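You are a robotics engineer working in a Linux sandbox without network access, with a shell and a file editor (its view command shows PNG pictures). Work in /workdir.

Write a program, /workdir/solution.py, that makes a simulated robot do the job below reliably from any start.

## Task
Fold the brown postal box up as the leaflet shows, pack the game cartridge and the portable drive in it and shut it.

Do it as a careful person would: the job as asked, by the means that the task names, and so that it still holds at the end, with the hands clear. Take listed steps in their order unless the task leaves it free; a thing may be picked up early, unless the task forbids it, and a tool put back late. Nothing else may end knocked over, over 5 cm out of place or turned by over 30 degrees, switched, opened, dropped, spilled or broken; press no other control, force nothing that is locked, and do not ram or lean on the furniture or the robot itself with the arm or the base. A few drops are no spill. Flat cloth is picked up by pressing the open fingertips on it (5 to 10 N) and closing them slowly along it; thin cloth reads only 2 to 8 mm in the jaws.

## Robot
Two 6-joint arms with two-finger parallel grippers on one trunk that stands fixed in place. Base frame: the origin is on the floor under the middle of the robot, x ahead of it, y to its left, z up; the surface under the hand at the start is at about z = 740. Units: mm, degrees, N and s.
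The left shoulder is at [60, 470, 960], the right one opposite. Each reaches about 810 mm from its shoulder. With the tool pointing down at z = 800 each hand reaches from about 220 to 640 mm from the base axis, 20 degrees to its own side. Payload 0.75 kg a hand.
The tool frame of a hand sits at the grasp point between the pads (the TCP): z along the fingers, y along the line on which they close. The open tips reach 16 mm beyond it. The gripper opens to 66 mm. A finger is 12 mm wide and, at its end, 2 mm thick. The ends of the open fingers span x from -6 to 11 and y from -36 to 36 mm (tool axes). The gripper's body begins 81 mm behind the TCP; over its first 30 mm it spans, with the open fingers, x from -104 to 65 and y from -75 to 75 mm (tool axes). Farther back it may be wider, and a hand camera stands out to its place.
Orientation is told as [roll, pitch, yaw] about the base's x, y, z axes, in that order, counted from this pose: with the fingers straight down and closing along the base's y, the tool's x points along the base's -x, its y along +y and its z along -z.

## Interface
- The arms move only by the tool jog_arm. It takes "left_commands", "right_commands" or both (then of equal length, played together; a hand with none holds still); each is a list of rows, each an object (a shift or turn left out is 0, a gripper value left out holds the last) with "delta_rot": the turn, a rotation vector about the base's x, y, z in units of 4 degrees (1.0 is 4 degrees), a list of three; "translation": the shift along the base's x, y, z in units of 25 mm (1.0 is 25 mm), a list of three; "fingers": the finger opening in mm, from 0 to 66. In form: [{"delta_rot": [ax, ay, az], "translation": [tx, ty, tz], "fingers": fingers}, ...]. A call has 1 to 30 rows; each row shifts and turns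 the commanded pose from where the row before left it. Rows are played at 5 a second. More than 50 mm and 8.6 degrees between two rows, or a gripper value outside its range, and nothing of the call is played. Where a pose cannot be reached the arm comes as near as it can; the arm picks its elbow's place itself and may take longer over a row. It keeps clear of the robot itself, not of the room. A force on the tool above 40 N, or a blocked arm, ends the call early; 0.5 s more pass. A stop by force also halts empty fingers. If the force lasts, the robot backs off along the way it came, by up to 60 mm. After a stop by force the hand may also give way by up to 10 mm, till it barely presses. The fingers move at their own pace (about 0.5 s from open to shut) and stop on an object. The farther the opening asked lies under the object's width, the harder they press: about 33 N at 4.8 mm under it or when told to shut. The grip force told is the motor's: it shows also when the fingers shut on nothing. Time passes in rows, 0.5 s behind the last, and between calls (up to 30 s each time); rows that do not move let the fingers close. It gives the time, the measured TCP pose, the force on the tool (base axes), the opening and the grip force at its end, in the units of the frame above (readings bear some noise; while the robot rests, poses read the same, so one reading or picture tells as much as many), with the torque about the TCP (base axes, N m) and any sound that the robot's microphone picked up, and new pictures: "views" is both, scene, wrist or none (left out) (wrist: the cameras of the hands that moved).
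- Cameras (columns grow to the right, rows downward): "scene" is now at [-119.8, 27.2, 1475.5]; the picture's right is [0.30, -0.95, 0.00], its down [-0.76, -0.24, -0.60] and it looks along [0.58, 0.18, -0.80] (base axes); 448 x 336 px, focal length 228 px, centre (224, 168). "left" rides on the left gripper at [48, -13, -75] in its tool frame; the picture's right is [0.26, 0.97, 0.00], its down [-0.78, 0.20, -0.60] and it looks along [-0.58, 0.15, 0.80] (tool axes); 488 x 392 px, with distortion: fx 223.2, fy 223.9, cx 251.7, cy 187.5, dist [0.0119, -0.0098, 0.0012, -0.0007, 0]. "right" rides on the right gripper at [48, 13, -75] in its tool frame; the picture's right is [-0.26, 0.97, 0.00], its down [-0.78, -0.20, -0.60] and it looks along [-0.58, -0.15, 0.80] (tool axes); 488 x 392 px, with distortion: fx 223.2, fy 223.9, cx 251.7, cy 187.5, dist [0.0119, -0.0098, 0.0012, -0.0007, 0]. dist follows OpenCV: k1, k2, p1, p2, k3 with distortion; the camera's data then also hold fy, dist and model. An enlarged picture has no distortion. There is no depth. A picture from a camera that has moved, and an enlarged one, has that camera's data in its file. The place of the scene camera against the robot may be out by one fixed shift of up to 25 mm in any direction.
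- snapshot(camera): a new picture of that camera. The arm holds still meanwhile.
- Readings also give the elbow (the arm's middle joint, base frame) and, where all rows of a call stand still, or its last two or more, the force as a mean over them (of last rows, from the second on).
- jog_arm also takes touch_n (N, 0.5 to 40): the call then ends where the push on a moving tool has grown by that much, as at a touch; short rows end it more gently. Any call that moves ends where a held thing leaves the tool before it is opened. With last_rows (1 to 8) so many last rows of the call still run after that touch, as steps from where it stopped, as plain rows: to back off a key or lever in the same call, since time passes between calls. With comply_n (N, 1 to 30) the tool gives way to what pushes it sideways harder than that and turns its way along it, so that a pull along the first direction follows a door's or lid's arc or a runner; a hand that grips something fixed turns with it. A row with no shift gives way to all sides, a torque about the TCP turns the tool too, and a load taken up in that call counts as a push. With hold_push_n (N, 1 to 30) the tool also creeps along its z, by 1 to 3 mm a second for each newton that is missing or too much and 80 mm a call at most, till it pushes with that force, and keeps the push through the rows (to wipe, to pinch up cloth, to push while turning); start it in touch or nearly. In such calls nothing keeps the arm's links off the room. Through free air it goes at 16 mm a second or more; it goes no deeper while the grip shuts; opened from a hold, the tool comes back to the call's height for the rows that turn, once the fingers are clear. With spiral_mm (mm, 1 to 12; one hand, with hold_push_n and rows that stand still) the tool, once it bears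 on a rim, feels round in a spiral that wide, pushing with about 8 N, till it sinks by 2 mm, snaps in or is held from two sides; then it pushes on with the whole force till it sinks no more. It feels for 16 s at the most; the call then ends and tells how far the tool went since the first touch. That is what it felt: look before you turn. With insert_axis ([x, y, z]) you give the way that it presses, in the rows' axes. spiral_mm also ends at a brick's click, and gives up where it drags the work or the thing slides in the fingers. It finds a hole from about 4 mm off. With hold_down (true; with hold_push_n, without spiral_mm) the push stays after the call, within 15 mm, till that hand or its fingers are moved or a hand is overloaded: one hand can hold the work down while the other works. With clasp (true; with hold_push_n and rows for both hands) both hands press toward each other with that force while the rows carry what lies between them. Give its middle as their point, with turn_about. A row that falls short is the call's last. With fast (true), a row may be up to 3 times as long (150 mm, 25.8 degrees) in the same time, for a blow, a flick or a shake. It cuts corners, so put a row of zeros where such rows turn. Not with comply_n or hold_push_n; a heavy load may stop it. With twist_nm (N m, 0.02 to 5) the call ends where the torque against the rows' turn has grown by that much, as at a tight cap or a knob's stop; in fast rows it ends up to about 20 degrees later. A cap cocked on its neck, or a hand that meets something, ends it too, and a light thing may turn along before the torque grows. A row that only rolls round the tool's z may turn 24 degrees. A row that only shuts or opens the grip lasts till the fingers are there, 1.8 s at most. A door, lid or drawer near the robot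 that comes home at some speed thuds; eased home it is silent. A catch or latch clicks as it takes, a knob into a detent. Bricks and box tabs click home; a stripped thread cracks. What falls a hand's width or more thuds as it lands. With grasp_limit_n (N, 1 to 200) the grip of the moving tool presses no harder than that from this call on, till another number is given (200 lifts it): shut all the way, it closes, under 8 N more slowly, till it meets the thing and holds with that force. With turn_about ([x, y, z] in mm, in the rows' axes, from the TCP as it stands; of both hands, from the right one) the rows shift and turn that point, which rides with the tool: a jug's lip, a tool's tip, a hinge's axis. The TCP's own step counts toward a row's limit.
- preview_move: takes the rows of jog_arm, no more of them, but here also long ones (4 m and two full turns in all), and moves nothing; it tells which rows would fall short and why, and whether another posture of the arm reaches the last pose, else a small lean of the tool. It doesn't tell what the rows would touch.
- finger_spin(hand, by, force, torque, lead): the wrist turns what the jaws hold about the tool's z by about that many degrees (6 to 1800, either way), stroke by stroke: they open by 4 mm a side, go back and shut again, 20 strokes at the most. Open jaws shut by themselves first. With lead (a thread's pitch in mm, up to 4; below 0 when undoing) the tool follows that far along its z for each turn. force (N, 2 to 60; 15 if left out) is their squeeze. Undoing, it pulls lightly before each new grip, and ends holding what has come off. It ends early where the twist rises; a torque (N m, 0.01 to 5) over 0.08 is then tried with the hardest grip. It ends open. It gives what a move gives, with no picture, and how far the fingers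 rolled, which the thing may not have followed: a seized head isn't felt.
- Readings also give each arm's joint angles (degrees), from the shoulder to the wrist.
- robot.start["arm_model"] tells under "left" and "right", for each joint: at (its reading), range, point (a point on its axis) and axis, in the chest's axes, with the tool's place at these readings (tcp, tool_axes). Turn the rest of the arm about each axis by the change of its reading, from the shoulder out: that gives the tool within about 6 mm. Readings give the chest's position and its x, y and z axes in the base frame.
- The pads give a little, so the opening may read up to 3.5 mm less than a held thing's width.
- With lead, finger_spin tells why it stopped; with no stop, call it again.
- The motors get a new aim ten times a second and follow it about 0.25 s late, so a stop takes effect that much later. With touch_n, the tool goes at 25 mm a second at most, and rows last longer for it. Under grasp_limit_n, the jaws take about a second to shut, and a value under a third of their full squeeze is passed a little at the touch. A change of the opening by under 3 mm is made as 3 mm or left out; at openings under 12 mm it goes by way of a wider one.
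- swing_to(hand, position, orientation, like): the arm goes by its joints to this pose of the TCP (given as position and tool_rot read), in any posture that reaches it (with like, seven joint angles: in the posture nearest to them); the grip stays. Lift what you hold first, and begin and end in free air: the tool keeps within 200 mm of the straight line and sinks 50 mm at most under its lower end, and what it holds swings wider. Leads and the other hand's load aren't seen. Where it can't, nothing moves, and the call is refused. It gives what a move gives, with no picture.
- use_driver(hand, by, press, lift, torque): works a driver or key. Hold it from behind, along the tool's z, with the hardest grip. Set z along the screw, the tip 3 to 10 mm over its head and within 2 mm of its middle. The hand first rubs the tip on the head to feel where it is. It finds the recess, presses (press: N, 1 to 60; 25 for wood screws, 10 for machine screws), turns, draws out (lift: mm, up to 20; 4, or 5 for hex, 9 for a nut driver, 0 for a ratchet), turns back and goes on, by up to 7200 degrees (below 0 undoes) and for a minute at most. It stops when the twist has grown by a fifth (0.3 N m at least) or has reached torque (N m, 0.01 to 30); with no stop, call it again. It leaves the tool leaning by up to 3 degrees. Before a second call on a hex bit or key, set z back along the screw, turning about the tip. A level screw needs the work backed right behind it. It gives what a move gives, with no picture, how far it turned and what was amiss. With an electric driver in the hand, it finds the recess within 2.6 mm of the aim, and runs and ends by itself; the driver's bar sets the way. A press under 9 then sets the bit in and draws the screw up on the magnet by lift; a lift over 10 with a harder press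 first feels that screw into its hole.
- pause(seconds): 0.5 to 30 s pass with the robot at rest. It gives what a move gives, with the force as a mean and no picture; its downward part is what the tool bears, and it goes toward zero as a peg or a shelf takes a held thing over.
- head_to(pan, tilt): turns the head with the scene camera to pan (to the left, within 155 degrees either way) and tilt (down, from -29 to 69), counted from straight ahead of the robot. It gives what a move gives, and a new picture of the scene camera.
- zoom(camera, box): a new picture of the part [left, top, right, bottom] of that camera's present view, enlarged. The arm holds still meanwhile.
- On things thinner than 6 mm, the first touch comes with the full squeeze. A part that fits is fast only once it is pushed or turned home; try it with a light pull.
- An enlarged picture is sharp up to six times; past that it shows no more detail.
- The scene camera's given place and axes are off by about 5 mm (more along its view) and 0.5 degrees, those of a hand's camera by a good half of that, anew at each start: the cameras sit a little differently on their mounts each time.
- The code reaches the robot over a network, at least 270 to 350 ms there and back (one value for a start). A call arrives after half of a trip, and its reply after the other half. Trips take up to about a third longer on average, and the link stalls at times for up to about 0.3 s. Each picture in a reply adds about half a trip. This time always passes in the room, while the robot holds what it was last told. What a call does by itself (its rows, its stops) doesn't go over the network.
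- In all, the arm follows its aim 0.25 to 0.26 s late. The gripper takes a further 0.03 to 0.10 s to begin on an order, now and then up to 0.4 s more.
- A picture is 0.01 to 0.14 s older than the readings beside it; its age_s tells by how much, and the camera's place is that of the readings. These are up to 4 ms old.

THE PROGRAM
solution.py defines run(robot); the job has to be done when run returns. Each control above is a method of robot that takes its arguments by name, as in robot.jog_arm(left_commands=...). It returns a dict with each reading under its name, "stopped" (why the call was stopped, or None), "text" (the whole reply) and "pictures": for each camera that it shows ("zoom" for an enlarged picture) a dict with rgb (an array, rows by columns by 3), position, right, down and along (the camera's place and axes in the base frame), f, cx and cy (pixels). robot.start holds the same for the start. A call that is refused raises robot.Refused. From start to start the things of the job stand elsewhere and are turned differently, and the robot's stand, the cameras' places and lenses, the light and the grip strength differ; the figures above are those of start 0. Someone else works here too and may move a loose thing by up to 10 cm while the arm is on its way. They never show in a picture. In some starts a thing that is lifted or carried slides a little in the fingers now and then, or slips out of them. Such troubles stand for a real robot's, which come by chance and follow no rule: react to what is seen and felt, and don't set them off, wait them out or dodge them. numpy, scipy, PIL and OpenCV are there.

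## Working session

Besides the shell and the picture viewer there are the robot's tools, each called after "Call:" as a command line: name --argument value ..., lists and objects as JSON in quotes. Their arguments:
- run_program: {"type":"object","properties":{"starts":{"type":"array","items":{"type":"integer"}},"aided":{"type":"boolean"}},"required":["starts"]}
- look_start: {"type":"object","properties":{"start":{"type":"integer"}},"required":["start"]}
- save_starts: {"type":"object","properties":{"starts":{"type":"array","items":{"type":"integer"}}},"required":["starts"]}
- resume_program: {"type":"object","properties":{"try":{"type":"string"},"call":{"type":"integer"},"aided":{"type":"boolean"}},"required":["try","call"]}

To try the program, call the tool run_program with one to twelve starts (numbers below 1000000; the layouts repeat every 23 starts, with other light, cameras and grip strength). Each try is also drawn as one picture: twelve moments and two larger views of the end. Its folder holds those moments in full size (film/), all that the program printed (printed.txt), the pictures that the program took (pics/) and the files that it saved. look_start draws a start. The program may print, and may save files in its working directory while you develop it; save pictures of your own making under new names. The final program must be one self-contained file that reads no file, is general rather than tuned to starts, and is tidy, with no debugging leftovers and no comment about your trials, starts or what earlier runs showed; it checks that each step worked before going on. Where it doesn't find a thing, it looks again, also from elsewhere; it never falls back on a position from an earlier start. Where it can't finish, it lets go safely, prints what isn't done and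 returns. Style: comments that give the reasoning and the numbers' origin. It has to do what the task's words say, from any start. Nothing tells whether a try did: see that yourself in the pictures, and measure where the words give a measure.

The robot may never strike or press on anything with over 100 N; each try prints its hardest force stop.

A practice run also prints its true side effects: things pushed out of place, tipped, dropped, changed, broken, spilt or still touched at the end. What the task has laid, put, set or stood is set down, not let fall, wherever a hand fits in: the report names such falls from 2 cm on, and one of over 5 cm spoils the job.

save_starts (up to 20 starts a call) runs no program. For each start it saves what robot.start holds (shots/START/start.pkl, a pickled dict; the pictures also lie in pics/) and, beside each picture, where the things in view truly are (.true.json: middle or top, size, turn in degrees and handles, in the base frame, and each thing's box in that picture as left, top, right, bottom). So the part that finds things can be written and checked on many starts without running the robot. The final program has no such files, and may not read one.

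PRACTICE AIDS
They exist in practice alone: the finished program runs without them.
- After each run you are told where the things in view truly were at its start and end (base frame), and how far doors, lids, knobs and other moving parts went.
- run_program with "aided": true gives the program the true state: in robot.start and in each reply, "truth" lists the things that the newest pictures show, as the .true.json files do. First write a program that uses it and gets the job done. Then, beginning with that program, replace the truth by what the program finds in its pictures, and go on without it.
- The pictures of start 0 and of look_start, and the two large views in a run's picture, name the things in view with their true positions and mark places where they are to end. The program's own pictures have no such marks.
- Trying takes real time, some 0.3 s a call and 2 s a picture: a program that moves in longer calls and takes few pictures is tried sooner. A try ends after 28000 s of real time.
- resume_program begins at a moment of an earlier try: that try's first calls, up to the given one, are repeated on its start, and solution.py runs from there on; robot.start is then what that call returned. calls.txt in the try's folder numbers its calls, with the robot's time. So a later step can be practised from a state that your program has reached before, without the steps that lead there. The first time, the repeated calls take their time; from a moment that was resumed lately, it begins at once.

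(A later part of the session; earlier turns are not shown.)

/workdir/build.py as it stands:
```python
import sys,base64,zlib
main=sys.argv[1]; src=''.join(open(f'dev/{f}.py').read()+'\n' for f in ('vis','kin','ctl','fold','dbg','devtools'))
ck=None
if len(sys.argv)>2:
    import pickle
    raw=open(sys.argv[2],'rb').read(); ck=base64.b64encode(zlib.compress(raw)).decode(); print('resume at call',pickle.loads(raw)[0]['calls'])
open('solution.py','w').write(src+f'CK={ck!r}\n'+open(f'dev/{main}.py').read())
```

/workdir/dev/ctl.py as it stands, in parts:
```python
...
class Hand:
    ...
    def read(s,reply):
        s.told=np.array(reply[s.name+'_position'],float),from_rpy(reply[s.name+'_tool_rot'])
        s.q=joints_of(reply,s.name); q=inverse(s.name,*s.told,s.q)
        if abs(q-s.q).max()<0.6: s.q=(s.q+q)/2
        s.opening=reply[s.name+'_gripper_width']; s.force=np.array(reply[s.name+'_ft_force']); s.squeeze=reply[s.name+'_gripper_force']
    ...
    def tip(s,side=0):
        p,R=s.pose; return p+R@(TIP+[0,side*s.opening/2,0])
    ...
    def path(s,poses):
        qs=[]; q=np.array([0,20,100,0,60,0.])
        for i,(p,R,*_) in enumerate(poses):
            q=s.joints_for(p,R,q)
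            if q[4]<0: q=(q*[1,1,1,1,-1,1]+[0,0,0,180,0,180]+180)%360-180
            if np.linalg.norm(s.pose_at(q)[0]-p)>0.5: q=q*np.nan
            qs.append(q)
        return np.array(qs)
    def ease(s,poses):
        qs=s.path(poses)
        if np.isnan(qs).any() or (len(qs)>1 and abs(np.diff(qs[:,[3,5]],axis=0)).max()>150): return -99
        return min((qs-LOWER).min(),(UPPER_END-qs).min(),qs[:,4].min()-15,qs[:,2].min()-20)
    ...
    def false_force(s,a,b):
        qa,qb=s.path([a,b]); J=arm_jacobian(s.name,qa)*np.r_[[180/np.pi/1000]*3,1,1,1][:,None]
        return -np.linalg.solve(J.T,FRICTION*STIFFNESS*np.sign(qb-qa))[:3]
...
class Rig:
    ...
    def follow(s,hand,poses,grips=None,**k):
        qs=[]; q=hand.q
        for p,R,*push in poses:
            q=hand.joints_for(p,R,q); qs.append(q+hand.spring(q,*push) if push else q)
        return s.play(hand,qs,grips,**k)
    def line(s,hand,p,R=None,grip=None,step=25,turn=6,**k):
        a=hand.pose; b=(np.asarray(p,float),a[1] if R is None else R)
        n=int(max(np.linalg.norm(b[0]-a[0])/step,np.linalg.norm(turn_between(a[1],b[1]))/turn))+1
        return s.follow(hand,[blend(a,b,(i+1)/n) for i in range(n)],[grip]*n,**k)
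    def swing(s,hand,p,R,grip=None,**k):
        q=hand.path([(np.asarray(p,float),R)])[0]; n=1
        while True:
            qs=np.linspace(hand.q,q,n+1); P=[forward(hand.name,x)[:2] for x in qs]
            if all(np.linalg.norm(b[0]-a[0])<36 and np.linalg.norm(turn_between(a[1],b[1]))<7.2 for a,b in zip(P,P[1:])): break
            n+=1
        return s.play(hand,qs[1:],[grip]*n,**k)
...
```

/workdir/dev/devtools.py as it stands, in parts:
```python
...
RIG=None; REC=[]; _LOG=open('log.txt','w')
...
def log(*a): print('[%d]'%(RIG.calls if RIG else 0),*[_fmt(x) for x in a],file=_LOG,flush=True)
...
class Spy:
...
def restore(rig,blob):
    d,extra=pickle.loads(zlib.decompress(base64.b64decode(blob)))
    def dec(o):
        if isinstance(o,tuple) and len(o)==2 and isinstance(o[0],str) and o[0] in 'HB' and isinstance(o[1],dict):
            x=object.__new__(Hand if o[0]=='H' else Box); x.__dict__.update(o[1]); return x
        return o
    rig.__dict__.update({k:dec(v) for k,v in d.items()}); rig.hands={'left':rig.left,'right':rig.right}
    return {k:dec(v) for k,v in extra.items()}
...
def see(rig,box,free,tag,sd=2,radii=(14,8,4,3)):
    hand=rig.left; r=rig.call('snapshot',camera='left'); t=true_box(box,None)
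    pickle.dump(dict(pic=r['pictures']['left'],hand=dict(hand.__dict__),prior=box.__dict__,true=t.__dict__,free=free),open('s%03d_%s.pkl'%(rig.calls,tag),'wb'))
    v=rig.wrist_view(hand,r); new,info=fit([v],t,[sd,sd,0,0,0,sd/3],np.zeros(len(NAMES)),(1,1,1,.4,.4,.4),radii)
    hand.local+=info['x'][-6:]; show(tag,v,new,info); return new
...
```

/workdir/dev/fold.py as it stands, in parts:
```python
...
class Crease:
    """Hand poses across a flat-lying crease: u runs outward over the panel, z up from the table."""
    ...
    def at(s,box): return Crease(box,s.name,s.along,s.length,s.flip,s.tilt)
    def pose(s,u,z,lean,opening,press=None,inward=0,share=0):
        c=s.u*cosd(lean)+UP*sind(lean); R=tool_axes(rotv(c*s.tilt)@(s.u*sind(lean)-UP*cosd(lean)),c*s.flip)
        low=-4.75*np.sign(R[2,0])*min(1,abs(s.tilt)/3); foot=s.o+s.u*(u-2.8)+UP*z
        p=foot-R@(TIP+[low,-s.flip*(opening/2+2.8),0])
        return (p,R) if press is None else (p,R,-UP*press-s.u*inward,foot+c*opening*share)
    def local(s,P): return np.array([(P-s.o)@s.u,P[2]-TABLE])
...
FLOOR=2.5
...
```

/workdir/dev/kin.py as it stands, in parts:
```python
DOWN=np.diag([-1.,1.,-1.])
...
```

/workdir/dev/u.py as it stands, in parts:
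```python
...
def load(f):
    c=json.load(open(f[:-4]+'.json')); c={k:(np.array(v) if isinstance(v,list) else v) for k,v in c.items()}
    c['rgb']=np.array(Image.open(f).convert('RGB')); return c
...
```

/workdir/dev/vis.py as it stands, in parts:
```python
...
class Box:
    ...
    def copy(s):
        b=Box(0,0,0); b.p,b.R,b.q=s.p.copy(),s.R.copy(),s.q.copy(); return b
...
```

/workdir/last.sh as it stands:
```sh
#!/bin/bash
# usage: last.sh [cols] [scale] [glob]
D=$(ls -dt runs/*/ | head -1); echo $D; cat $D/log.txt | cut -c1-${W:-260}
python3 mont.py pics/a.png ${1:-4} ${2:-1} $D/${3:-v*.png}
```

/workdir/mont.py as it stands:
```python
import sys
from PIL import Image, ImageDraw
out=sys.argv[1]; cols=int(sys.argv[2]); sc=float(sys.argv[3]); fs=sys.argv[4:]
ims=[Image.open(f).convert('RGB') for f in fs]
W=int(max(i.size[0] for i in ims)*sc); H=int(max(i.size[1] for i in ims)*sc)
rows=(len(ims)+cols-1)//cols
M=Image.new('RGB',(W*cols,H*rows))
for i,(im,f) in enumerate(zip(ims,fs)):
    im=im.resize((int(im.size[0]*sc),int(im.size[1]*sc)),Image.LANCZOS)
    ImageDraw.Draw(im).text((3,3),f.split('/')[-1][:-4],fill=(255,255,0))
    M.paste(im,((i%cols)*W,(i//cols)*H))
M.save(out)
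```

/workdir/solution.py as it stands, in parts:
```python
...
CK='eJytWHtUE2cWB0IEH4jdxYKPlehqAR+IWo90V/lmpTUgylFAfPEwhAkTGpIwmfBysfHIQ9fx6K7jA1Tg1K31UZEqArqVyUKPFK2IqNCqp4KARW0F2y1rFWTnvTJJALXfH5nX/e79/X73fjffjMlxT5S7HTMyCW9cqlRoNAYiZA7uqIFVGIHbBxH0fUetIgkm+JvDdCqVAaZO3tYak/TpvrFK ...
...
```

```bash
cd /workdir && cat dev/vis.py
```

```text
import numpy as np, cv2
from scipy.spatial.transform import Rotation as Rot
from scipy.ndimage import gaussian_filter1d

TABLE=740.0
HALF_T=1.5
def mirror(pts): return [(-x,y) for x,y in reversed(pts)]
def symmetric(pts): return list(pts)+mirror(pts)
SIDE=[(86.5,-60.7),(134.6,-60.7),(134.6,60.7),(86.5,60.7)]
FRONT_EAR=[(89.7,-60.7),(89.7,-119.2),(122.6,-119.2),(132.6,-99.0),(132.6,-60.7)]
BACK_EAR=[(132.5,60.7),(132.5,97.0),(122.5,117.0),(89.1,117.0),(89.1,60.7)]
WING=[(82.1,117.8),(90.0,120.0),(97.9,125.4),(105.8,134.2),(113.7,146.4),(121.7,162.6),(121.7,208.4),(82.1,223.5)]
# name: parent, a point on the crease, its direction, outline (anticlockwise)
PANELS={
 'base':(None,(0,0),(1,0),symmetric([(86.5,-64),(86.5,64)])),
 'side-':('base',(-86.5,0),(0,1),mirror(SIDE)),
 'side+':('base',(86.5,0),(0,-1),SIDE),
 'front ear-':('side-',(0,-60.7),(-1,0),mirror(FRONT_EAR)),
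 'front ear+':('side+',(0,-60.7),(-1,0),FRONT_EAR),
 'back ear-':('side-',(0,60.7),(1,0),mirror(BACK_EAR)),
 'back ear+':('side+',(0,60.7),(1,0),BACK_EAR),
 'front':('base',(0,-64),(-1,0),symmetric([(87.7,-112.1),(87.7,-64)])),
 'top':('front',(0,-112.1),(-1,0),symmetric([(83.8,-119.1),(83.8,-112.1)])),
 'inner':('top',(0,-119.1),(-1,0),symmetric([(29.7,-163.4),(31.8,-166.3),(63.1,-166.3),(65.2,-163.4),(81.1,-163.4),(83.8,-119.1)])),
 'back':('base',(0,64),(1,0),symmetric([(86.3,64),(86.3,112.1)])),
 'lid':('back',(0,112.1),(1,0),symmetric([(82.1,112.1),(82.1,230.2)])),
 'wing-':('lid',(-82.1,0),(0,1),mirror(WING)),
 'wing+':('lid',(82.1,0),(0,-1),WING),
 'flap':('lid',(0,230.2),(1,0),symmetric([(77.2,230.2),(65.3,269.4)])),
}
SLOT=[(29.4,-57.9),(29.4,-54.0),(65.4,-54.0),(65.4,-57.9)]
NAMES=list(PANELS); IDX={n:i for i,n in enumerate(NAMES)}
PARENT=[IDX.get(PANELS[n][0],-1) for n in NAMES]
PIVOT=np.array([(*PANELS[n][1],0) for n in NAMES],float)
AXIS=np.array([(*PANELS[n][2],0) for n in NAMES],float)
def _moved_by():
    m=np.zeros((len(NAMES),len(NAMES)),bool)
    for k in range(1,len(NAMES)):
        m[k]=m[PARENT[k]]; m[k,k]=True
    return m
MOVED_BY=_moved_by()
RES=4; X0,Y0=-150,-180
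def _raster():
    lab=np.full((470*RES,300*RES),255,np.uint8)
    def fill(poly,v): cv2.fillPoly(lab,[np.round((np.array(poly)-(X0,Y0))*RES*8-4).astype(np.int32)],v,shift=3)
    for k,n in enumerate(NAMES): fill(PANELS[n][3],k)
    fill(SLOT,255); fill(mirror(SLOT),255)
    return lab
LABEL=_raster()
GAP=[cv2.distanceTransform((LABEL!=k).astype(np.uint8),cv2.DIST_L2,3)[::2,::2]/RES for k in range(len(NAMES))]
def lookup(img,xy,res):
    i=((xy[...,1]-Y0)*res).astype(int).clip(0,img.shape[0]-1); j=((xy[...,0]-X0)*res).astype(int).clip(0,img.shape[1]-1)
    return img[i,j]
def _samples(step=3.0):
    out=[]
    polys=[(k,PANELS[n][3]) for k,n in enumerate(NAMES)]+[(0,SLOT),(0,mirror(SLOT))]
    e=0
    for k,poly in polys:
        for a,b in zip(poly,poly[1:]+poly[:1]):
            a,b=np.array(a,float),np.array(b,float); L=np.linalg.norm(b-a); t=(b-a)/L; n=np.array([t[1],-t[0]])
            cnt=max(1,int(round(L/step)))
            for s in (np.arange(cnt)+.5)/cnt:
                p=a+s*(b-a); nb=lookup(LABEL,p+0.7*n,RES)
                out.append((k,-1 if nb==255 else nb,*p,0,*t,0,*n,0,e))
            e+=1
    o=np.array(out,float)
    return o[:,0].astype(int),o[:,1].astype(int),o[:,2:5],o[:,5:8],o[:,8:11],o[:,11].astype(int)
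S_PANEL,S_NEXT,S_POINT,S_TANGENT,S_OUT,S_EDGE=_samples()

def rotv(v): return Rot.from_rotvec(v,degrees=True).as_matrix()
def unit(v): return np.asarray(v,float)/np.linalg.norm(v,axis=-1,keepdims=True)

class Box:
    def __init__(s,x,y,yaw):
        s.p=np.array([x,y,TABLE+HALF_T]); s.R=rotv([0,0,yaw]); s.q=np.zeros(len(NAMES))
    def copy(s):
        b=Box(0,0,0); b.p,b.R,b.q=s.p.copy(),s.R.copy(),s.q.copy(); return b
    def __getitem__(s,n): return s.q[IDX[n]]
    def __setitem__(s,n,v): s.q[IDX[n]]=v
    @property
    def yaw(s): return np.degrees(np.arctan2(s.R[1,0],s.R[0,0]))
    def frames(s):
        Rs=np.empty((len(NAMES),3,3)); ps=np.empty((len(NAMES),3)); Rs[0],ps[0]=s.R,s.p
        turns=rotv(AXIS*s.q[:,None])
        for k in range(1,len(NAMES)):
            j=PARENT[k]; Rs[k]=Rs[j]@turns[k]; ps[k]=ps[j]+(Rs[j]-Rs[k])@PIVOT[k]
        return Rs,ps
    def at(s,name,pt):
        Rs,ps=s.frames(); k=IDX[name]; return np.asarray(pt,float)@Rs[k].T+ps[k]

class View:
    def __init__(s,pic):
        s.rgb=np.asarray(pic['rgb'],np.float32); s.p=np.array(pic['position'],float)
        u,_,vt=np.linalg.svd(np.c_[pic['right'],pic['down'],pic['along']]); s.R=u@vt
        s.f=np.array([pic['f'],pic.get('fy',pic['f'])]); s.c=np.array([pic['cx'],pic['cy']]); s.dist=np.array(pic.get('dist',np.zeros(5)),float)
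        s.size=np.array(s.rgb.shape[1::-1]); s.hidden=np.zeros(s.rgb.shape[:2],np.uint8)
        s.grey=s.rgb.mean(-1)
        r,b=s.rgb[...,0],s.rgb[...,2]; ratio=(r+1)/(b+1); plain=(s.grey>70)&(ratio<1.25)&(ratio>0.8)
        s.cast=np.median(ratio[plain]) if plain.sum()>500 else 1.0
        s.brown=r-s.cast*b
    def depth(s,P): return (P-s.p)@s.R[:,2]
    def project(s,P):
        d=(np.asarray(P,float)-s.p)@s.R; z=np.maximum(d[...,2],1e-3); x,y=(d[...,0]/z).clip(-50,50),(d[...,1]/z).clip(-50,50)
        k1,k2,p1,p2,_=s.dist; r2=np.minimum(x*x+y*y,2.5); g=1+k1*r2+k2*r2*r2
        return np.stack([x*g+2*p1*x*y+p2*(r2+2*x*x),y*g+p1*(r2+2*y*y)+2*p2*x*y],-1)*s.f+s.c
    def rays(s,uv):
        K=np.array([[s.f[0],0,s.c[0]],[0,s.f[1],s.c[1]],[0,0,1]])
        xy=cv2.undistortPoints(np.asarray(uv,float).reshape(-1,1,2),K,s.dist)[:,0]
        return np.c_[xy,np.ones(len(xy))]@s.R.T
    def on_plane(s,uv,z):
        d=s.rays(uv); return s.p+d*((z-s.p[2])/d[:,2])[:,None]
    def sample(s,img,uv,mode=cv2.INTER_LINEAR):
        uv=(np.asarray(uv)-0.5).astype(np.float32)
        if uv.ndim==2: return cv2.remap(img,uv[:,None,0],uv[:,None,1],mode,borderMode=cv2.BORDER_REPLICATE)[:,0]
        return cv2.remap(img,uv[...,0],uv[...,1],mode,borderMode=cv2.BORDER_REPLICATE)
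    def open_at(s,uv,rim=2):
        inside=((uv>rim)&(uv<s.size-rim)).all(-1)
        return inside&(s.sample(s.hidden,uv.clip(0,s.size),cv2.INTER_NEAREST)==0)
    def hide(s,pts,grow=3):
        pts=pts[s.depth(pts)>3]
        if len(pts)<3: return
        hull=cv2.convexHull(s.project(pts).clip(-4000,4000).astype(np.int32))
        cv2.fillConvexPoly(s.hidden,hull,1); cv2.polylines(s.hidden,[hull],True,1,2*grow+1)
    def gradient(s,P,n):
        """How far an image point moves along n for a shift of P."""
        d=(P-s.p)@s.R; z=d[:,2]; m=n*s.f
        return np.c_[m[:,0]/z,m[:,1]/z,-(m[:,0]*d[:,0]+m[:,1]*d[:,1])/z**2]@s.R.T

def finger_points(side,opening):
    rows=[(16,-1.5,8,0,2.8),(-20,-14,16.2,3.1,15.5),(-38,-20,22,4.7,22),(-52,-28,31,6,26),(-64,-26,29,7,26),(-85,-18,22,7,26)]
    return np.array([(x,side*(opening/2+y),z) for z,x0,x1,y0,y1 in rows for x in (x0,x1) for y in (y0,y1)],float)
def hide_fingers(view,p,R,opening,grow=3):
    for side in (-1,1):
        f=finger_points(side,opening)@R.T+p
        view.hide(f[:12],grow); view.hide(f[8:],grow+6)

def cast(view,Rs,ps,P,own):
    """For rays through P: is another panel in front of it, is one behind it."""
    front=np.zeros(len(P),bool); behind=np.zeros(len(P),bool); L=np.linalg.norm(P-view.p,axis=1)
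    for k in range(len(NAMES)):
        o=Rs[k].T@(view.p-ps[k]); d=(P-view.p)@Rs[k]; dz=np.where(abs(d[:,2])<1e-6,1e-6,d[:,2])
        for z in (HALF_T,-HALF_T):
            t=((z-o[2])/dz).clip(-1,20); gap=lookup(GAP[k],o[:2]+t[:,None]*d[:,:2],RES/2)
            hit=(gap<0.5)&(t>0)&(own!=k)
            front|=hit&((t-1)*L<-2.0); behind|=hit&((t-1)*L>=-2.0)&(z*o[2]>0)
    return front,behind

def edges(view,box,use=None):
    Rs,ps=box.frames(); R=Rs[S_PANEL]
    eye=np.einsum('kji,kj->ki',Rs,view.p-ps); face=np.sign(eye[:,2]); sf=face[S_PANEL]
    local=S_POINT+np.outer(sf*HALF_T,[0,0,1])
    sight=unit(eye[S_PANEL]-local)
    crease=S_NEXT>=0; turned=crease&(face[S_NEXT]!=sf)
    # at a crease the outline is the rounded back of the fold
    T=S_TANGENT; side=unit(np.cross(T,sight)+1e-9); side*=np.sign((side*S_OUT).sum(1))[:,None]
    local=np.where(turned[:,None],S_POINT+HALF_T*side,local)
    P=np.einsum('nij,nj->ni',R,local)+ps[S_PANEL]; Tw=np.einsum('nij,nj->ni',R,T); Ow=np.einsum('nij,nj->ni',R,side)
    uv=view.project(P); ok=(view.depth(P)>15)&(abs(sight[:,2])>0.1)&(~crease|turned&(sf<0))
    if use is not None: ok&=use[S_PANEL]
    ok&=view.open_at(uv)
    i=np.flatnonzero(ok)
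    front,behind=cast(view,Rs,ps,P[i]+1.0*Ow[i],S_PANEL[i])
    front|=cast(view,Rs,ps,P[i]-1.5*Ow[i],S_PANEL[i])[0]
    i,behind=i[~front],behind[~front]
    t=view.project(P[i]+0.5*Tw[i])-uv[i]; n=unit(np.c_[t[:,1],-t[:,0]]+1e-9)
    n*=np.sign(((view.project(P[i]+0.5*Ow[i])-uv[i])*n).sum(1))[:,None]
    cut_seen=((sight[i]*S_OUT[i]).sum(1)>0.15)&~crease[i]
    return dict(i=i,local=local[i],P=P[i],uv=uv[i],n=n,faint=behind&~cut_seen,weight=(np.linalg.norm(t,axis=1)*6/4).clip(0.1,1))

def find_edges(view,e,radius,keep=3):
    s=np.arange(-radius-3,radius+3.1,0.5); X=e['uv'][:,None]+s[None,:,None]*e['n'][:,None]
    c=view.sample(view.brown,X); g=view.sample(view.grey,X)
    inner=np.roll(gaussian_filter1d(c,3,axis=1),5,axis=1); inner_g=np.roll(gaussian_filter1d(g,3,axis=1),5,axis=1)
    is_card=(inner/(inner_g+5)-0.12).clip(0,0.1)*10
    fall=-gaussian_filter1d(c,2,axis=1,order=1)*5/(np.maximum(inner,0)+6)
    step=abs(gaussian_filter1d(g,2,axis=1,order=1))*5/(inner_g+15)*3
    score=np.where(e['faint'][:,None],step,fall)*is_card
    a,b,d=score[:,:-2],score[:,1:-1],score[:,2:]
    peak=(b>a)&(b>=d)&(b>0.2)&(abs(s[1:-1])<=radius)&view.open_at(X[:,1:-1])
    where=s[1:-1]+0.25*(a-d)/np.minimum(a-2*b+d,-1e-6)
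    value=np.where(peak,np.minimum(b,0.6)/0.6,0)
    best=np.argsort(-value*(1-0.5*abs(where)/radius),axis=1)[:,:keep]
    return np.take_along_axis(where,best,1),np.take_along_axis(value,best,1)

def jacobian(view,box,e,frames):
    Rs,ps=frames; k=S_PANEL[e['i']]; P=np.einsum('nij,nj->ni',Rs[k],e['local'])+ps[k]
    g=view.gradient(P,e['n']); rad=np.pi/180
    axes=np.einsum('kij,kj->ki',Rs,AXIS); pivots=np.einsum('kij,kj->ki',Rs,PIVOT)+ps
    Jq=(np.cross(axes[None],P[:,None]-pivots[None])*g[:,None]).sum(-1)*MOVED_BY[k]*rad
    Jbox=np.c_[g,np.cross(P-box.p,g)*rad]
    Jcam=-np.c_[g,np.cross(P-view.anchor,g)*rad]
    return P,np.c_[Jbox,Jq],Jcam

def fit(views,box,box_sd,q_sd,cam_sd,radii=(20,10,5,3),use=None):
    """views share one camera correction (shift, turn about views[0].anchor)."""
    box=box.copy(); nq=len(NAMES); sd=np.r_[box_sd,q_sd,cam_sd].clip(1e-3,None); x=np.zeros(len(sd)); H=np.diag(1/sd**2)
    for radius in radii:
        found=[]
        for v in views:
            e=edges(v,box,use)
            if len(e['i']): found.append((v,e,*find_edges(v,e,radius)))
        if not found: return box,dict(n=0,good=0,share=0,sd=sd,x=x,found=[])
        for width in radius*np.array([0.7,0.55,0.42,0.33,0.25,0.2]):
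            H=np.diag(1/sd**2); g=-x/sd**2; frames=box.frames(); res=[]
            for v,e,where,value in found:
                P,Jb,Jc=jacobian(v,box,e,frames); J=np.c_[Jb,Jc]
                r=where-((v.project(P)-e['uv'])*e['n']).sum(1)[:,None]
                like=value/(1+(r/width)**2)**2; tot=like.sum(1)
                rr=(like*r).sum(1)/(tot+1e-9); w=np.minimum(tot,1)*e['weight']/(2.5*width)**2
                H+=J.T@(J*w[:,None]); g+=J.T@(w*rr); res.append(((abs(r)<1.5)&(value>0)).any(1))
            dx=np.linalg.solve(H,g); x+=dx
            box.p+=dx[:3]; box.R=rotv(dx[3:6])@box.R; box.q+=dx[6:6+nq]
            turn=rotv(dx[-3:])
            for v in views:
                v.p=v.anchor+dx[-6:-3]+turn@(v.p-v.anchor); v.R=turn@v.R; v.anchor=v.anchor+dx[-6:-3]
    good=np.concatenate(res); clear=np.concatenate([~f[1]['faint'] for f in found]); panel=np.concatenate([S_PANEL[f[1]['i']] for f in found])
    return box,dict(n=len(good),good=good.sum(),share=good[clear].mean() if clear.any() else 0,sd=np.sqrt(np.diag(np.linalg.inv(H))),x=x,found=found,
                    per_panel=(np.bincount(panel,good,nq),np.bincount(panel,minlength=nq)))

MOUNT_AT=np.array([48.2,12.77,-74.5])
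def nominal_mount(hand):
    sg=-1 if hand=='left' else 1
    along=unit([-0.5768,-0.1527*sg,0.8025]); right=np.array([-0.2558*sg,0.9667,0]); right=unit(right-along*(right@along))
    return MOUNT_AT*[1,sg,1],np.c_[right,np.cross(along,right),along]
def calibrate_mount(hand,pic,opening):
    v=View(pic); v.p,v.R=nominal_mount(hand); P=[];T=[];I=[]
    for side in (-1,1):
        at=lambda x,y,z:np.array([x,side*(opening/2+y),z])
        near,far,outer=at(8,-0.12,16),at(-1.53,-0.12,16),at(8,2.7,16)
        for a,b,ts in ((near,far,np.linspace(.2,.8,7)),(far,at(-23.89,5.73,-50),np.linspace(.04,.85,24)),(outer,at(16.17,15.51,-20),np.linspace(.04,.8,20))):
            P+=[a+t*(b-a) for t in ts]; T+=[unit(b-a)]*len(ts); I+=[at(2,8,-5)]*len(ts)
    P,T,I=np.array(P),np.array(T),np.array(I); sd=np.array([2.5,2.5,2.5,.3,.3,.3]); x=np.zeros(6)
    for radius in (22,14,8,4,2.5,2):
        uv=v.project(P); t=v.project(P+T)-uv; n=unit(np.c_[t[:,1],-t[:,0]]); n*=np.sign(((uv-v.project(I))*n).sum(1))[:,None]
        s=np.arange(-radius-3,radius+3.1,0.5); prof=v.sample(v.grey,uv[:,None]+s[None,:,None]*n[:,None])
        d=gaussian_filter1d(prof,1.6,axis=1,order=1)*(abs(s)<=radius+0.5); k=d.argmax(1).clip(1,len(s)-2); i=np.arange(len(k))
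        a,b,c=d[i,k-1],d[i,k],d[i,k+1]; off=s[k]+0.25*(a-c)/np.minimum(a-2*b+c,-1e-6); ok=(b>3)&(abs(off)<radius)
        for _ in range(5):
            r=off-((v.project(P)-uv)*n).sum(1); g=v.gradient(P,n); J=-np.c_[g,np.cross(P-v.p,g)*np.pi/180]
            w=ok/(1+(r/max(0.5,radius/4))**2)/0.25
            dx=np.linalg.solve(J.T@(J*w[:,None])+np.diag(1/sd**2),J.T@(w*r)-x/sd**2); x+=dx; v.p=v.p+dx[:3]; v.R=rotv(dx[3:])@v.R
    return v.p,v.R,(ok&(abs(r)<0.7)).mean(),x
```

View /workdir/start0/pics/000_scene.png

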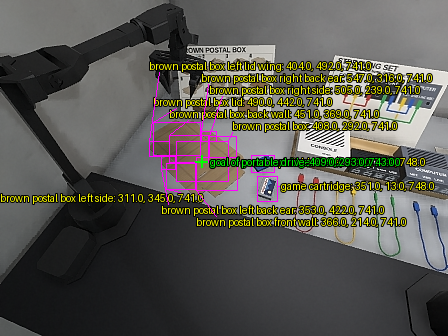

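```bash
cd /workdir && cat >> dev/devtools.py <<'EOF'
def mini(rig,box,name,along,length,reach,flip,tilt,S,S2=None,inward=1,N=14,level=-2.3,steps=(4,10,16,22),n=4,share=0.3,look=True):
    L=rig.left; c=Crease(box,name,along,length,flip,tilt); g0=min(66,length+reach+3); u0=-reach
    if hand_ease(c,u0)<0: log('MINI',name,flip,tilt,'out of reach'); return box
    rig.swing(L,*c.pose(u0,27,level,g0),grip=g0,grasp_limit_n=200); box=see(rig,box,{name:5},'above'); c=c.at(box)
    for z in (17,9): rig.line(L,*c.pose(u0,z,level,g0),step=4)
    rig.follow(L,[c.pose(u0,z,level,g0,f,0,share) for z,f in ((5,0),(FLOOR,0),(FLOOR,3),(FLOOR,N/2),(FLOOR,N))],learn=False); F0=L.force.copy()
    u0=c.local(L.tip(-c.flip))[0]; span=length-u0
    rig.follow(L,[c.pose(u0,FLOOR,level,span,N,0,share)]*3,[span-8]*3,learn=False,grasp_limit_n=S); gs=[L.opening]; b0=c.local(L.tip(c.flip)); fs=[F0@c.u,L.force@c.u]; zs=[F0[2],L.force[2]]; sq=[L.squeeze]
    a0=level; lost=False
    for a in steps:
        leans=np.linspace(a0,a,n+1)[1:]; a0=a
        rig.follow(L,[c.pose(u0,FLOOR,x,span-(x/17)**2,N,inward,np.interp(x,[level,level+1.5],[share,0])) for x in leans],[span-12]*n,learn=False,grasp_limit_n=S2 or S); gs.append(L.opening); fs.append(L.force@c.u); zs.append(L.force[2]); sq.append(L.squeeze)
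        if L.opening<span-8: lost=True; break
    log('MINI',name,'flip',flip,'tilt',tilt,'S',S,S2,'in',inward,'N',N,'A %.1f'%u0,'B',b0,'g',np.array(gs),'Fu',np.array(fs).round(),'Fz',np.array(zs).round(),'sq',np.array(sq),'lost' if lost else 'HELD')
    if not lost:
        rig.follow(L,[c.pose(u0,FLOOR,x,span,N,inward) for x in np.linspace(a0,level,7)[1:]],learn=False); a0=level
    rig.follow(L,[c.pose(u0,z,x,L.opening) for z,x in ((6,a0),(15,a0*.7),(27,a0*.3),(35,0))],[None,None,66,66],learn=False,grasp_limit_n=200)
    return box
def hand_ease(c,u0): return RIG.left.ease([c.pose(u0,FLOOR,a,60) for a in (-3,10,22)])
EOF
cat > dev/p1.py <<'EOF'
def run(robot):
    global RIG
    robot=Spy(robot); RIG=rig=Rig(robot)
    ex=restore(rig,CK); box=ex['box']; L=rig.left
    rig.swing(L,[430,300,860],DOWN,grip=66)
    for name,flip,tilt,S,S2,kw in (('side+',1,0,8,None,{}),('side+',1,0,8,4,{}),('side+',1,0,8,None,dict(steps=(22,),n=6)),('side-',1,0,8,None,{}),('side-',1,0,8,4,{}),('side+',-1,0,8,None,{}),('side-',-1,0,8,None,{})):
        rig.line(L,L.pose[0]+[0,0,60]); box=mini(rig,box,name,0,48.1,12.5,flip,tilt,S,S2,**kw)
EOF
python3 build.py p1 runs/021_start20/ck_cal.pkl
```

```text
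resume at call 10
```

Call:
resume_program --try "021_start20" --call 10 --aided true

```text
start 20: the program ran to its end; ended at 160 s after 81 calls; force stops 0; side effects: none; picture: runs/036_start20/film.png
truly, at the start (base frame, mm): brown postal box middle [403.0, 299.0, 741.0], turned 0.0 degrees; game cartridge middle [425.0, 71.0, 748.0], turned 82.0 degrees; brown postal box inside top [403.0, 301.0, 743.0], turned 0.0 degrees; portable drive middle [379.0, -37.0, 748.0], turned 175.0 degrees; video lead middle [310.0, -130.0, 743.0]; brown postal box inner wall middle [402.0, 156.0, 741.0], turned to 0.0 degrees (shut 90.0, open 0.0); brown postal box back wall middle [403.0, 387.0, 741.0], turned to -0.0 degrees (shut 90.0, open 0.0); brown postal box left front ear middle [292.0, 209.0, 741.0], turned to -0.0 degrees (shut 90.0, open 0.0); brown postal box lid middle [404.0, 470.0, 741.0], turned to -0.0 degrees (shut 90.0, open 0.0); brown postal box left back ear middle [293.0, 387.0, 741.0], turned to 0.0 degrees (shut 90.0, open 0.0); brown postal box left lid wing middle [304.0, 473.0, 741.0], turned to 0.0 degrees (shut 90.0, open 0.0); brown postal box wall top middle [402.0, 183.0, 741.0], turned to -0.0 degrees (shut 90.0, open 0.0); video plug middle [430.0, -102.0, 745.0], turned -90.0 degrees; brown postal box front wall middle [403.0, 211.0, 741.0], turned to -0.0 degrees (shut 90.0, open 0.0); brown postal box left side middle [292.0, 299.0, 741.0], turned to -0.0 degrees (shut 90.0, open 0.0); brown postal box lid flap middle [404.0, 549.0, 741.0], turned to 0.0 degrees (shut 90.0, open 0.0)
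truly, at the end (base frame, mm): brown postal box middle [389.0, 302.0, 742.0], turned 2.0 degrees; game cartridge middle [425.0, 71.0, 748.0], turned 82.0 degrees; brown postal box inside top [389.0, 304.0, 743.0], turned 2.0 degrees; portable drive middle [379.0, -37.0, 748.0], turned 175.0 degrees; brown postal box left side middle [280.0, 297.0, 749.0], turned to 18.7 degrees (shut 90.0, open 0.0); brown postal box left front ear middle [284.0, 208.0, 749.0], turned to 0.1 degrees (shut 90.0, open 0.0); brown postal box left back ear middle [277.0, 385.0, 749.0], turned to 0.1 degrees (shut 90.0, open 0.0); brown postal box front wall middle [393.0, 214.0, 742.0], turned to 0.0 degrees (shut 90.0, open 0.0); brown postal box back wall middle [386.0, 390.0, 742.0], turned to 0.1 degrees (shut 90.0, open 0.0); brown postal box wall top middle [394.0, 186.0, 742.0], turned to -0.0 degrees (shut 90.0, open 0.0); brown postal box inner wall middle [395.0, 159.0, 742.0], turned to -0.0 degrees (shut 90.0, open 0.0); brown postal box left lid wing middle [283.0, 472.0, 742.0], turned to 0.2 degrees (shut 90.0, open 0.0); brown postal box lid middle [382.0, 473.0, 742.0], turned to -0.1 degrees (shut 90.0, open 0.0); brown postal box right side middle [499.0, 306.0, 747.0], turned to 12.9 degrees (shut 90.0, open 0.0); brown postal box right front ear middle [503.0, 216.0, 747.0], turned to -0.0 degrees (shut 90.0, open 0.0); brown postal box lid flap middle [379.0, 551.0, 742.0], turned to -0.0 degrees (shut 90.0, open 0.0)
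truly, parts that move: brown postal box inner wall turns from 90 (shut) to 0 (open) degrees: 0 at the start, 0 to 0 on the way, -0 at the end; brown postal box back wall turns from 90 (shut) to 0 (open) degrees: -0 at the start, -0 to 0.1 on the way, 0.1 at the end; brown postal box left front ear turns from 90 (shut) to 0 (open) degrees: -0 at the start, -0 to 0.2 on the way, 0.1 at the end; brown postal box lid turns from 90 (shut) to 0 (open) degrees: -0 at the start, -0.1 to -0 on the way, -0.1 at the end; brown postal box left back ear turns from 90 (shut) to 0 (open) degrees: 0 at the start, 0 to 0.1 on the way, 0.1 at the end; brown postal box left lid wing turns from 90 (shut) to 0 (open) degrees: 0 at the start, 0 to 0.2 on the way, 0.2 at the end; brown postal box wall top turns from 90 (shut) to 0 (open) degrees: -0 at the start, -0 to -0 on the way, -0 at the end; brown postal box front wall turns from 90 (shut) to 0 (open) degrees: -0 at the start, -0 to 0.3 on the way, 0 at the end
```

```bash
cd /workdir && ./last.sh 4 1 | grep -v "see above"
```

```text
runs/036_start20/
[21] MINI side+ flip 1 tilt 0 S 8 None in 1 N 14 A -13.0 B [48.2 -0.9] g [61.4 61.  60.2 49.8] Fu [ 4.  3.  9. 10.  7.] Fz [18. 18.  8.  7.  8.] sq [8.4 6.9 7.9 0.1] lost
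[33] MINI side+ flip 1 tilt 0 S 8 4 in 1 N 14 A -13.1 B [48.1 -0.6] g [61.2 61.  60.4 60.2 50.2] Fu [ 6.  1. 10. 11. 12.  5.] Fz [18. 19.  9.  8.  6.  8.] sq [7.8 4.  2.5 2.3 0.1] lost
[42] MINI side+ flip 1 tilt 0 S 8 None in 1 N 14 A -13.0 B [48.8 -0.8] g [61.6 52.2] Fu [5. 3. 9.] Fz [18. 19.  5.] sq [6.2 3.1] lost
[54] MINI side- flip 1 tilt 0 S 8 None in 1 N 14 A -11.5 B [47.6  0.5] g [59.3 59.1 58.3 57.8 57.2] Fu [ 0. -2.  8.  7. 11. 10.] Fz [19. 17. 17. 17. 20. 22.] sq [7.8 7.1 8.1 6.4 7.3] HELD
[67] MINI side- flip 1 tilt 0 S 8 4 in 1 N 14 A -12.7 B [48.2  0. ] g [59.1 58.5 58.1 57.4 56.4] Fu [ 2.  3.  8. 10. 11. 11.] Fz [17. 17. 21. 20. 19. 23.] sq [7.8 3.4 1.8 2.3 2.8] HELD
[78] MINI side+ flip -1 tilt 0 S 8 None in 1 N 14 A -12.9 B [47.3 -0.4] g [60.  59.5 51.5] Fu [ 4.  2. 11.  8.] Fz [17. 18.  7.  6.] sq [6.9 7.2 5.6] lost
[90] MINI side- flip -1 tilt 0 S 8 None in 1 N 14 A -13.6 B [48.1 -0.3] g [60.2 59.5 58.3 55.5 53.6] Fu [-0.  2.  6.  8. 10. 12.] Fz [15. 14. 16. 14. 14. 17.] sq [8.  6.3 6.5 7.3 5.4] lost
```

```bash
cd /workdir && cat > t.py <<'EOF'
import pickle,sys
src=''.join(open(f'dev/{f}.py').read()+'\n' for f in ('vis','kin','ctl','fold'))
exec(src)
np.set_printoptions(suppress=True,precision=1,linewidth=200)
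d,extra=pickle.load(open('runs/021_start20/ck_cal.pkl','rb'))
L=object.__new__(Hand); L.__dict__.update(d['left'][1]); box=Box(403,299,0)
for name in ('side+','side-'):
  for flip in (1,-1):
    c=Crease(box,name,0,48.1,flip,0)
    print(name,flip)
    for a in (0,5,10,16,22,30,40):
        A,B=c.pose(-13,2.5,a,60),c.pose(-13,2.5,a+1,60); q=L.path([A,B]); f=L.false_force(A,B)
        print('  ',a,q[0],(q[1]-q[0]).round(2).tolist(),'ff u %.1f z %.1f'%(f@c.u,f[2]))
EOF
python3 t.py
```

```text
side+ 1
   0 [-21.6  40.2  89.4  -0.8  47.6  67.7] [-0.17, -0.58, 1.04, 0.5, -1.39, -0.5] ff u 15.0 z -5.3
   5 [-22.5  37.4  94.5   2.   40.7  64.8] [-0.19, -0.51, 0.99, 0.68, -1.37, -0.7] ff u 14.2 z -5.4
   10 [-23.5  35.   99.4   5.9  33.9  60.7] [-0.2, -0.45, 0.94, 0.98, -1.35, -1.03] ff u 13.5 z -5.6
   16 [-24.7  32.5 104.9  13.3  26.   53. ] [-0.22, -0.36, 0.88, 1.66, -1.26, -1.74] ff u 12.8 z -5.9
   22 [-26.1  30.6 110.   26.3  18.9  39.4] [-0.24, -0.26, 0.82, 3.07, -1.04, -3.19] ff u 12.2 z -6.3
   30 [-28.1  29.1 116.2  61.   13.1   3.5] [-0.26, -0.11, 0.72, 5.76, -0.15, -5.92] ff u 11.5 z -6.8
   40 [-30.9  28.9 122.9 110.2  18.3 -47.6] [-0.29, 0.1, 0.59, 3.05, 1.14, -3.29] ff u 3.0 z 7.6
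side+ -1
   0 [ -20.9   39.8   90.1   -0.8   47.3 -111.6] [-0.17, -0.58, 1.04, 0.48, -1.39, -0.49] ff u 15.0 z -5.3
   5 [ -21.7   37.1   95.2    1.9   40.3 -114.4] [-0.18, -0.51, 0.99, 0.66, -1.38, -0.69] ff u 14.2 z -5.4
   10 [ -22.7   34.7  100.1    5.8   33.5 -118.4] [-0.2, -0.45, 0.94, 0.96, -1.35, -1.02] ff u 13.5 z -5.6
   16 [ -23.9   32.2  105.6   13.    25.5 -126.1] [-0.22, -0.36, 0.88, 1.65, -1.28, -1.74] ff u 12.8 z -5.9
   22 [ -25.3   30.3  110.7   26.1   18.3 -139.7] [-0.23, -0.26, 0.82, 3.13, -1.06, -3.24] ff u 12.2 z -6.3
   30 [ -27.2   28.7  116.9   62.2   12.5 -176.9] [-0.26, -0.11, 0.73, 6.02, -0.13, 353.81] ff u 11.0 z -7.4
   40 [nan nan nan nan nan nan] [nan, nan, nan, nan, nan, nan] ff u nan z nan
side- 1
   0 [ -36.1   18.   135.1   -0.8   24.1 -126.8] [0.45, 0.2, -0.65, -1.25, 1.27, 1.56] ff u 9.6 z 8.7
   5 [ -33.9   19.2  131.8   -5.9   30.5 -120.2] [0.4, 0.29, -0.69, -0.76, 1.29, 1.01] ff u 10.0 z 8.2
   10 [ -32.    20.9  128.3   -9.2   36.9 -115.8] [0.36, 0.37, -0.72, -0.5, 1.28, 0.71] ff u 10.3 z 7.8
   16 [ -29.9   23.3  123.9  -11.7   44.5 -112.2] [0.32, 0.45, -0.74, -0.33, 1.26, 0.49] ff u 10.7 z 7.4
   22 [ -28.1   26.1  119.4  -13.4   52.  -109.6] [0.28, 0.51, -0.76, -0.23, 1.23, 0.35] ff u 11.1 z 7.1
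   30 [ -26.    30.5  113.2  -15.    61.7 -107.3] [0.23, 0.58, -0.79, -0.17, 1.19, 0.23] ff u 11.6 z 6.9
   40 [ -23.9   36.5  105.3  -16.5   73.4 -105.5] [0.18, 0.64, -0.8, -0.14, 1.15, 0.13] ff u 12.3 z 7.0
side- -1
   0 [-37.1  18.4 134.3  -0.8  24.5  52.2] [0.45, 0.2, -0.65, -1.26, 1.25, 1.57] ff u 9.5 z 8.6
   5 [-34.9  19.6 131.   -6.   30.9  58.9] [0.41, 0.29, -0.68, -0.78, 1.28, 1.03] ff u 9.9 z 8.1
   10 [-33.   21.2 127.5  -9.3  37.2  63.3] [0.37, 0.37, -0.71, -0.52, 1.27, 0.72] ff u 10.3 z 7.7
   16 [-30.8  23.6 123.2 -11.9  44.8  67.1] [0.33, 0.44, -0.74, -0.34, 1.25, 0.5] ff u 10.7 z 7.3
   22 [-29.   26.5 118.7 -13.7  52.2  69.7] [0.29, 0.51, -0.76, -0.24, 1.23, 0.36] ff u 11.1 z 7.1
   30 [-26.9  30.8 112.5 -15.4  61.9  72. ] [0.24, 0.58, -0.78, -0.18, 1.19, 0.23] ff u 11.6 z 6.9
   40 [-24.7  36.8 104.6 -17.   73.7  73.9] [0.19, 0.64, -0.8, -0.14, 1.15, 0.13] ff u 12.3 z 6.9
```

```bash
cd /workdir && python3 - <<'EOF'
s=open('dev/devtools.py').read()
s=s.replace("b0=c.local(L.tip(c.flip)); fs=[F0@c.u","b0=np.r_[c.local(L.tip(-c.flip)),c.local(L.tip(c.flip))]; fs=[F0@c.u")
s=s.replace("log('MINI',name,'flip',flip,'tilt',tilt,'S',S,S2,","log('MINI',name,'lv',level,'fl',flip,'tilt',tilt,'S',S,S2,")
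s=s.replace("np.interp(x,[level,level+1.5],[share,0])) for x in leans],[span-12]*n","np.interp(x,[level,level+1.5],[share,0])) for x in leans],[span-12]*n")
open('dev/devtools.py','w').write(s)
EOF
cat > dev/p1.py <<'EOF'
def run(robot):
    global RIG
    robot=Spy(robot); RIG=rig=Rig(robot)
    ex=restore(rig,CK); box=ex['box']; L=rig.left
    rig.swing(L,[430,300,860],DOWN,grip=66)
    for name,flip,tilt,S,S2,kw in (('side+',1,0,8,None,dict(level=-3.2)),('side+',1,0,8,None,dict(level=-4)),('side+',1,0,8,None,dict(level=-3.2,N=22)),('side+',1,0,8,3,dict(level=-3.2)),('side+',1,0,8,4,dict(level=-3.2,inward=4)),('side+',1,0,8,4,dict(level=-3.2,inward=-2))):
        rig.line(L,L.pose[0]+[0,0,20]); box=mini(rig,box,name,0,48.1,12.5,flip,tilt,S,S2,**kw)
        if box['side+']>3: log('raised',box['side+'])
EOF
python3 build.py p1 runs/021_start20/ck_cal.pkl
```

```text
resume at call 10
```

Call:
resume_program --try "021_start20" --call 10 --aided true

```text
start 20: the program ran to its end; ended at 124 s after 66 calls; force stops 0; side effects: none; picture: runs/037_start20/film.png
truly, at the start (base frame, mm): brown postal box middle [403.0, 299.0, 741.0], turned 0.0 degrees; game cartridge middle [425.0, 71.0, 748.0], turned 82.0 degrees; brown postal box inside top [403.0, 301.0, 743.0], turned 0.0 degrees; portable drive middle [379.0, -37.0, 748.0], turned 175.0 degrees; video lead middle [310.0, -130.0, 743.0]; brown postal box inner wall middle [402.0, 156.0, 741.0], turned to 0.0 degrees (shut 90.0, open 0.0); brown postal box back wall middle [403.0, 387.0, 741.0], turned to -0.0 degrees (shut 90.0, open 0.0); brown postal box left front ear middle [292.0, 209.0, 741.0], turned to -0.0 degrees (shut 90.0, open 0.0); brown postal box lid middle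 [404.0, 470.0, 741.0], turned to -0.0 degrees (shut 90.0, open 0.0); brown postal box left back ear middle [293.0, 387.0, 741.0], turned to 0.0 degrees (shut 90.0, open 0.0); brown postal box left lid wing middle [304.0, 473.0, 741.0], turned to 0.0 degrees (shut 90.0, open 0.0); brown postal box wall top middle [402.0, 183.0, 741.0], turned to -0.0 degrees (shut 90.0, open 0.0); video plug middle [430.0, -102.0, 745.0], turned -90.0 degrees; brown postal box front wall middle [403.0, 211.0, 741.0], turned to -0.0 degrees (shut 90.0, open 0.0); brown postal box left side middle [292.0, 299.0, 741.0], turned to -0.0 degrees (shut 90.0, open 0.0); brown postal box lid flap middle [404.0, 549.0, 741.0], turned to 0.0 degrees (shut 90.0, open 0.0)
truly, at the end (base frame, mm): brown postal box middle [350.0, 298.0, 742.0], turned 3.0 degrees; game cartridge middle [425.0, 71.0, 748.0], turned 82.0 degrees; brown postal box inside top [350.0, 300.0, 743.0], turned 3.0 degrees; portable drive middle [379.0, -37.0, 748.0], turned 175.0 degrees; brown postal box right side middle [460.0, 304.0, 749.0], turned to 19.3 degrees (shut 90.0, open 0.0); brown postal box right front ear middle [464.0, 214.0, 749.0], turned to -0.0 degrees (shut 90.0, open 0.0); brown postal box right back ear middle [455.0, 392.0, 749.0], turned to -0.0 degrees (shut 90.0, open 0.0); brown postal box front wall middle [355.0, 210.0, 742.0], turned to 0.0 degrees (shut 90.0, open 0.0); brown postal box back wall middle [346.0, 387.0, 742.0], turned to 0.0 degrees (shut 90.0, open 0.0); brown postal box wall top middle [357.0, 183.0, 742.0], turned to 0.0 degrees (shut 90.0, open 0.0); brown postal box inner wall middle [358.0, 156.0, 742.0], turned to 0.0 degrees (shut 90.0, open 0.0); brown postal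 box right lid wing middle [441.0, 478.0, 742.0], turned to 0.1 degrees (shut 90.0, open 0.0); brown postal box lid middle [341.0, 469.0, 742.0], turned to -0.0 degrees (shut 90.0, open 0.0); brown postal box left side middle [240.0, 293.0, 742.0], turned to 0.3 degrees (shut 90.0, open 0.0); brown postal box left front ear middle [245.0, 203.0, 742.0], turned to 0.1 degrees (shut 90.0, open 0.0); brown postal box left back ear middle [235.0, 380.0, 742.0], turned to 0.3 degrees (shut 90.0, open 0.0)
truly, parts that move: brown postal box inner wall turns from 90 (shut) to 0 (open) degrees: 0 at the start, 0 to 0 on the way, 0 at the end; brown postal box back wall turns from 90 (shut) to 0 (open) degrees: -0 at the start, -0 to 0.1 on the way, 0 at the end; brown postal box left front ear turns from 90 (shut) to 0 (open) degrees: -0 at the start, -0 to 0.1 on the way, 0.1 at the end; brown postal box lid turns from 90 (shut) to 0 (open) degrees: -0 at the start, -0.1 to -0 on the way, -0 at the end; brown postal box left back ear turns from 90 (shut) to 0 (open) degrees: 0 at the start, 0 to 0.3 on the way, 0.3 at the end; brown postal box left lid wing turns from 90 (shut) to 0 (open) degrees: 0 at the start, 0 to 0 on the way, 0 at the end; brown postal box wall top turns from 90 (shut) to 0 (open) degrees: -0 at the start, -0 to -0 on the way, 0 at the end; brown postal box front wall turns from 90 (shut) to 0 (open) degrees: -0 at the start, -0 to 0.1 on the way, 0 at the end
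```

```bash
cd /workdir && ./last.sh 4 1 | grep -v "see above"
```

```text
runs/037_start20/
[22] MINI side+ lv -3.20 fl 1 tilt 0 S 8 None in 1 N 14 A -11.7 B [-8.3  1.7 49.9 -1. ] g [58.3 58.  57.4 56.2 46.9] Fu [ 4.  4. 12. 12.  9.  8.] Fz [17. 15.  7.  6.  6.  7.] sq [7.4 8.1 6.4 7.  0. ] lost
[31] MINI side+ lv -4 fl 1 tilt 0 S 8 None in 1 N 14 A -13.0 B [-4.4  2.  50.9 -0.7] g [55.3 53. ] Fu [-4.  9. 13.] Fz [22. 17.  7.] sq [4.5 7.7] lost
[32] raised 4.60
[43] MINI side+ lv -3.20 fl 1 tilt 0 S 8 None in 1 N 22 A -12.0 B [-10.    1.8  51.7  -0.7] g [61.8 59.3 58.7 58.  50.9] Fu [ 3. -1.  9. 13. 11.  7.] Fz [25. 24. 13. 10. 10.  9.] sq [6.1 8.6 6.9 8.1 4.3] lost
[44] raised 7.20
[55] MINI side+ lv -3.20 fl 1 tilt 0 S 8 3 in 1 N 14 A -12.1 B [-7.3  1.7 48.8 -0.9] g [56.2 55.7 54.9 54.3 53.6] Fu [ 0.  4. 11.  6.  4. 10.] Fz [16. 18.  4.  5.  4.  4.] sq [5.9 1.8 1.7 2.2 1.9] HELD
[57] raised 13.80
[66] MINI side+ lv -3.20 fl 1 tilt 0 S 8 4 in 4 N 14 A -12.1 B [-8.7  2.3 50.3 -0.4] g [59.1 53.6 50.5] Fu [-4.  2. 13.  9.] Fz [19. 17.  7.  6.] sq [5.2 3.8 3.5] lost
[67] raised 18.40
[75] MINI side+ lv -3.20 fl 1 tilt 0 S 8 4 in -2 N 14 A -13.4 B [-8.7  2.  46.6 -0.5] g [55.3 53.4] Fu [-1.  1.  4.] Fz [19. 18.  8.] sq [4.  3.5] lost
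[76] raised 19.10
```

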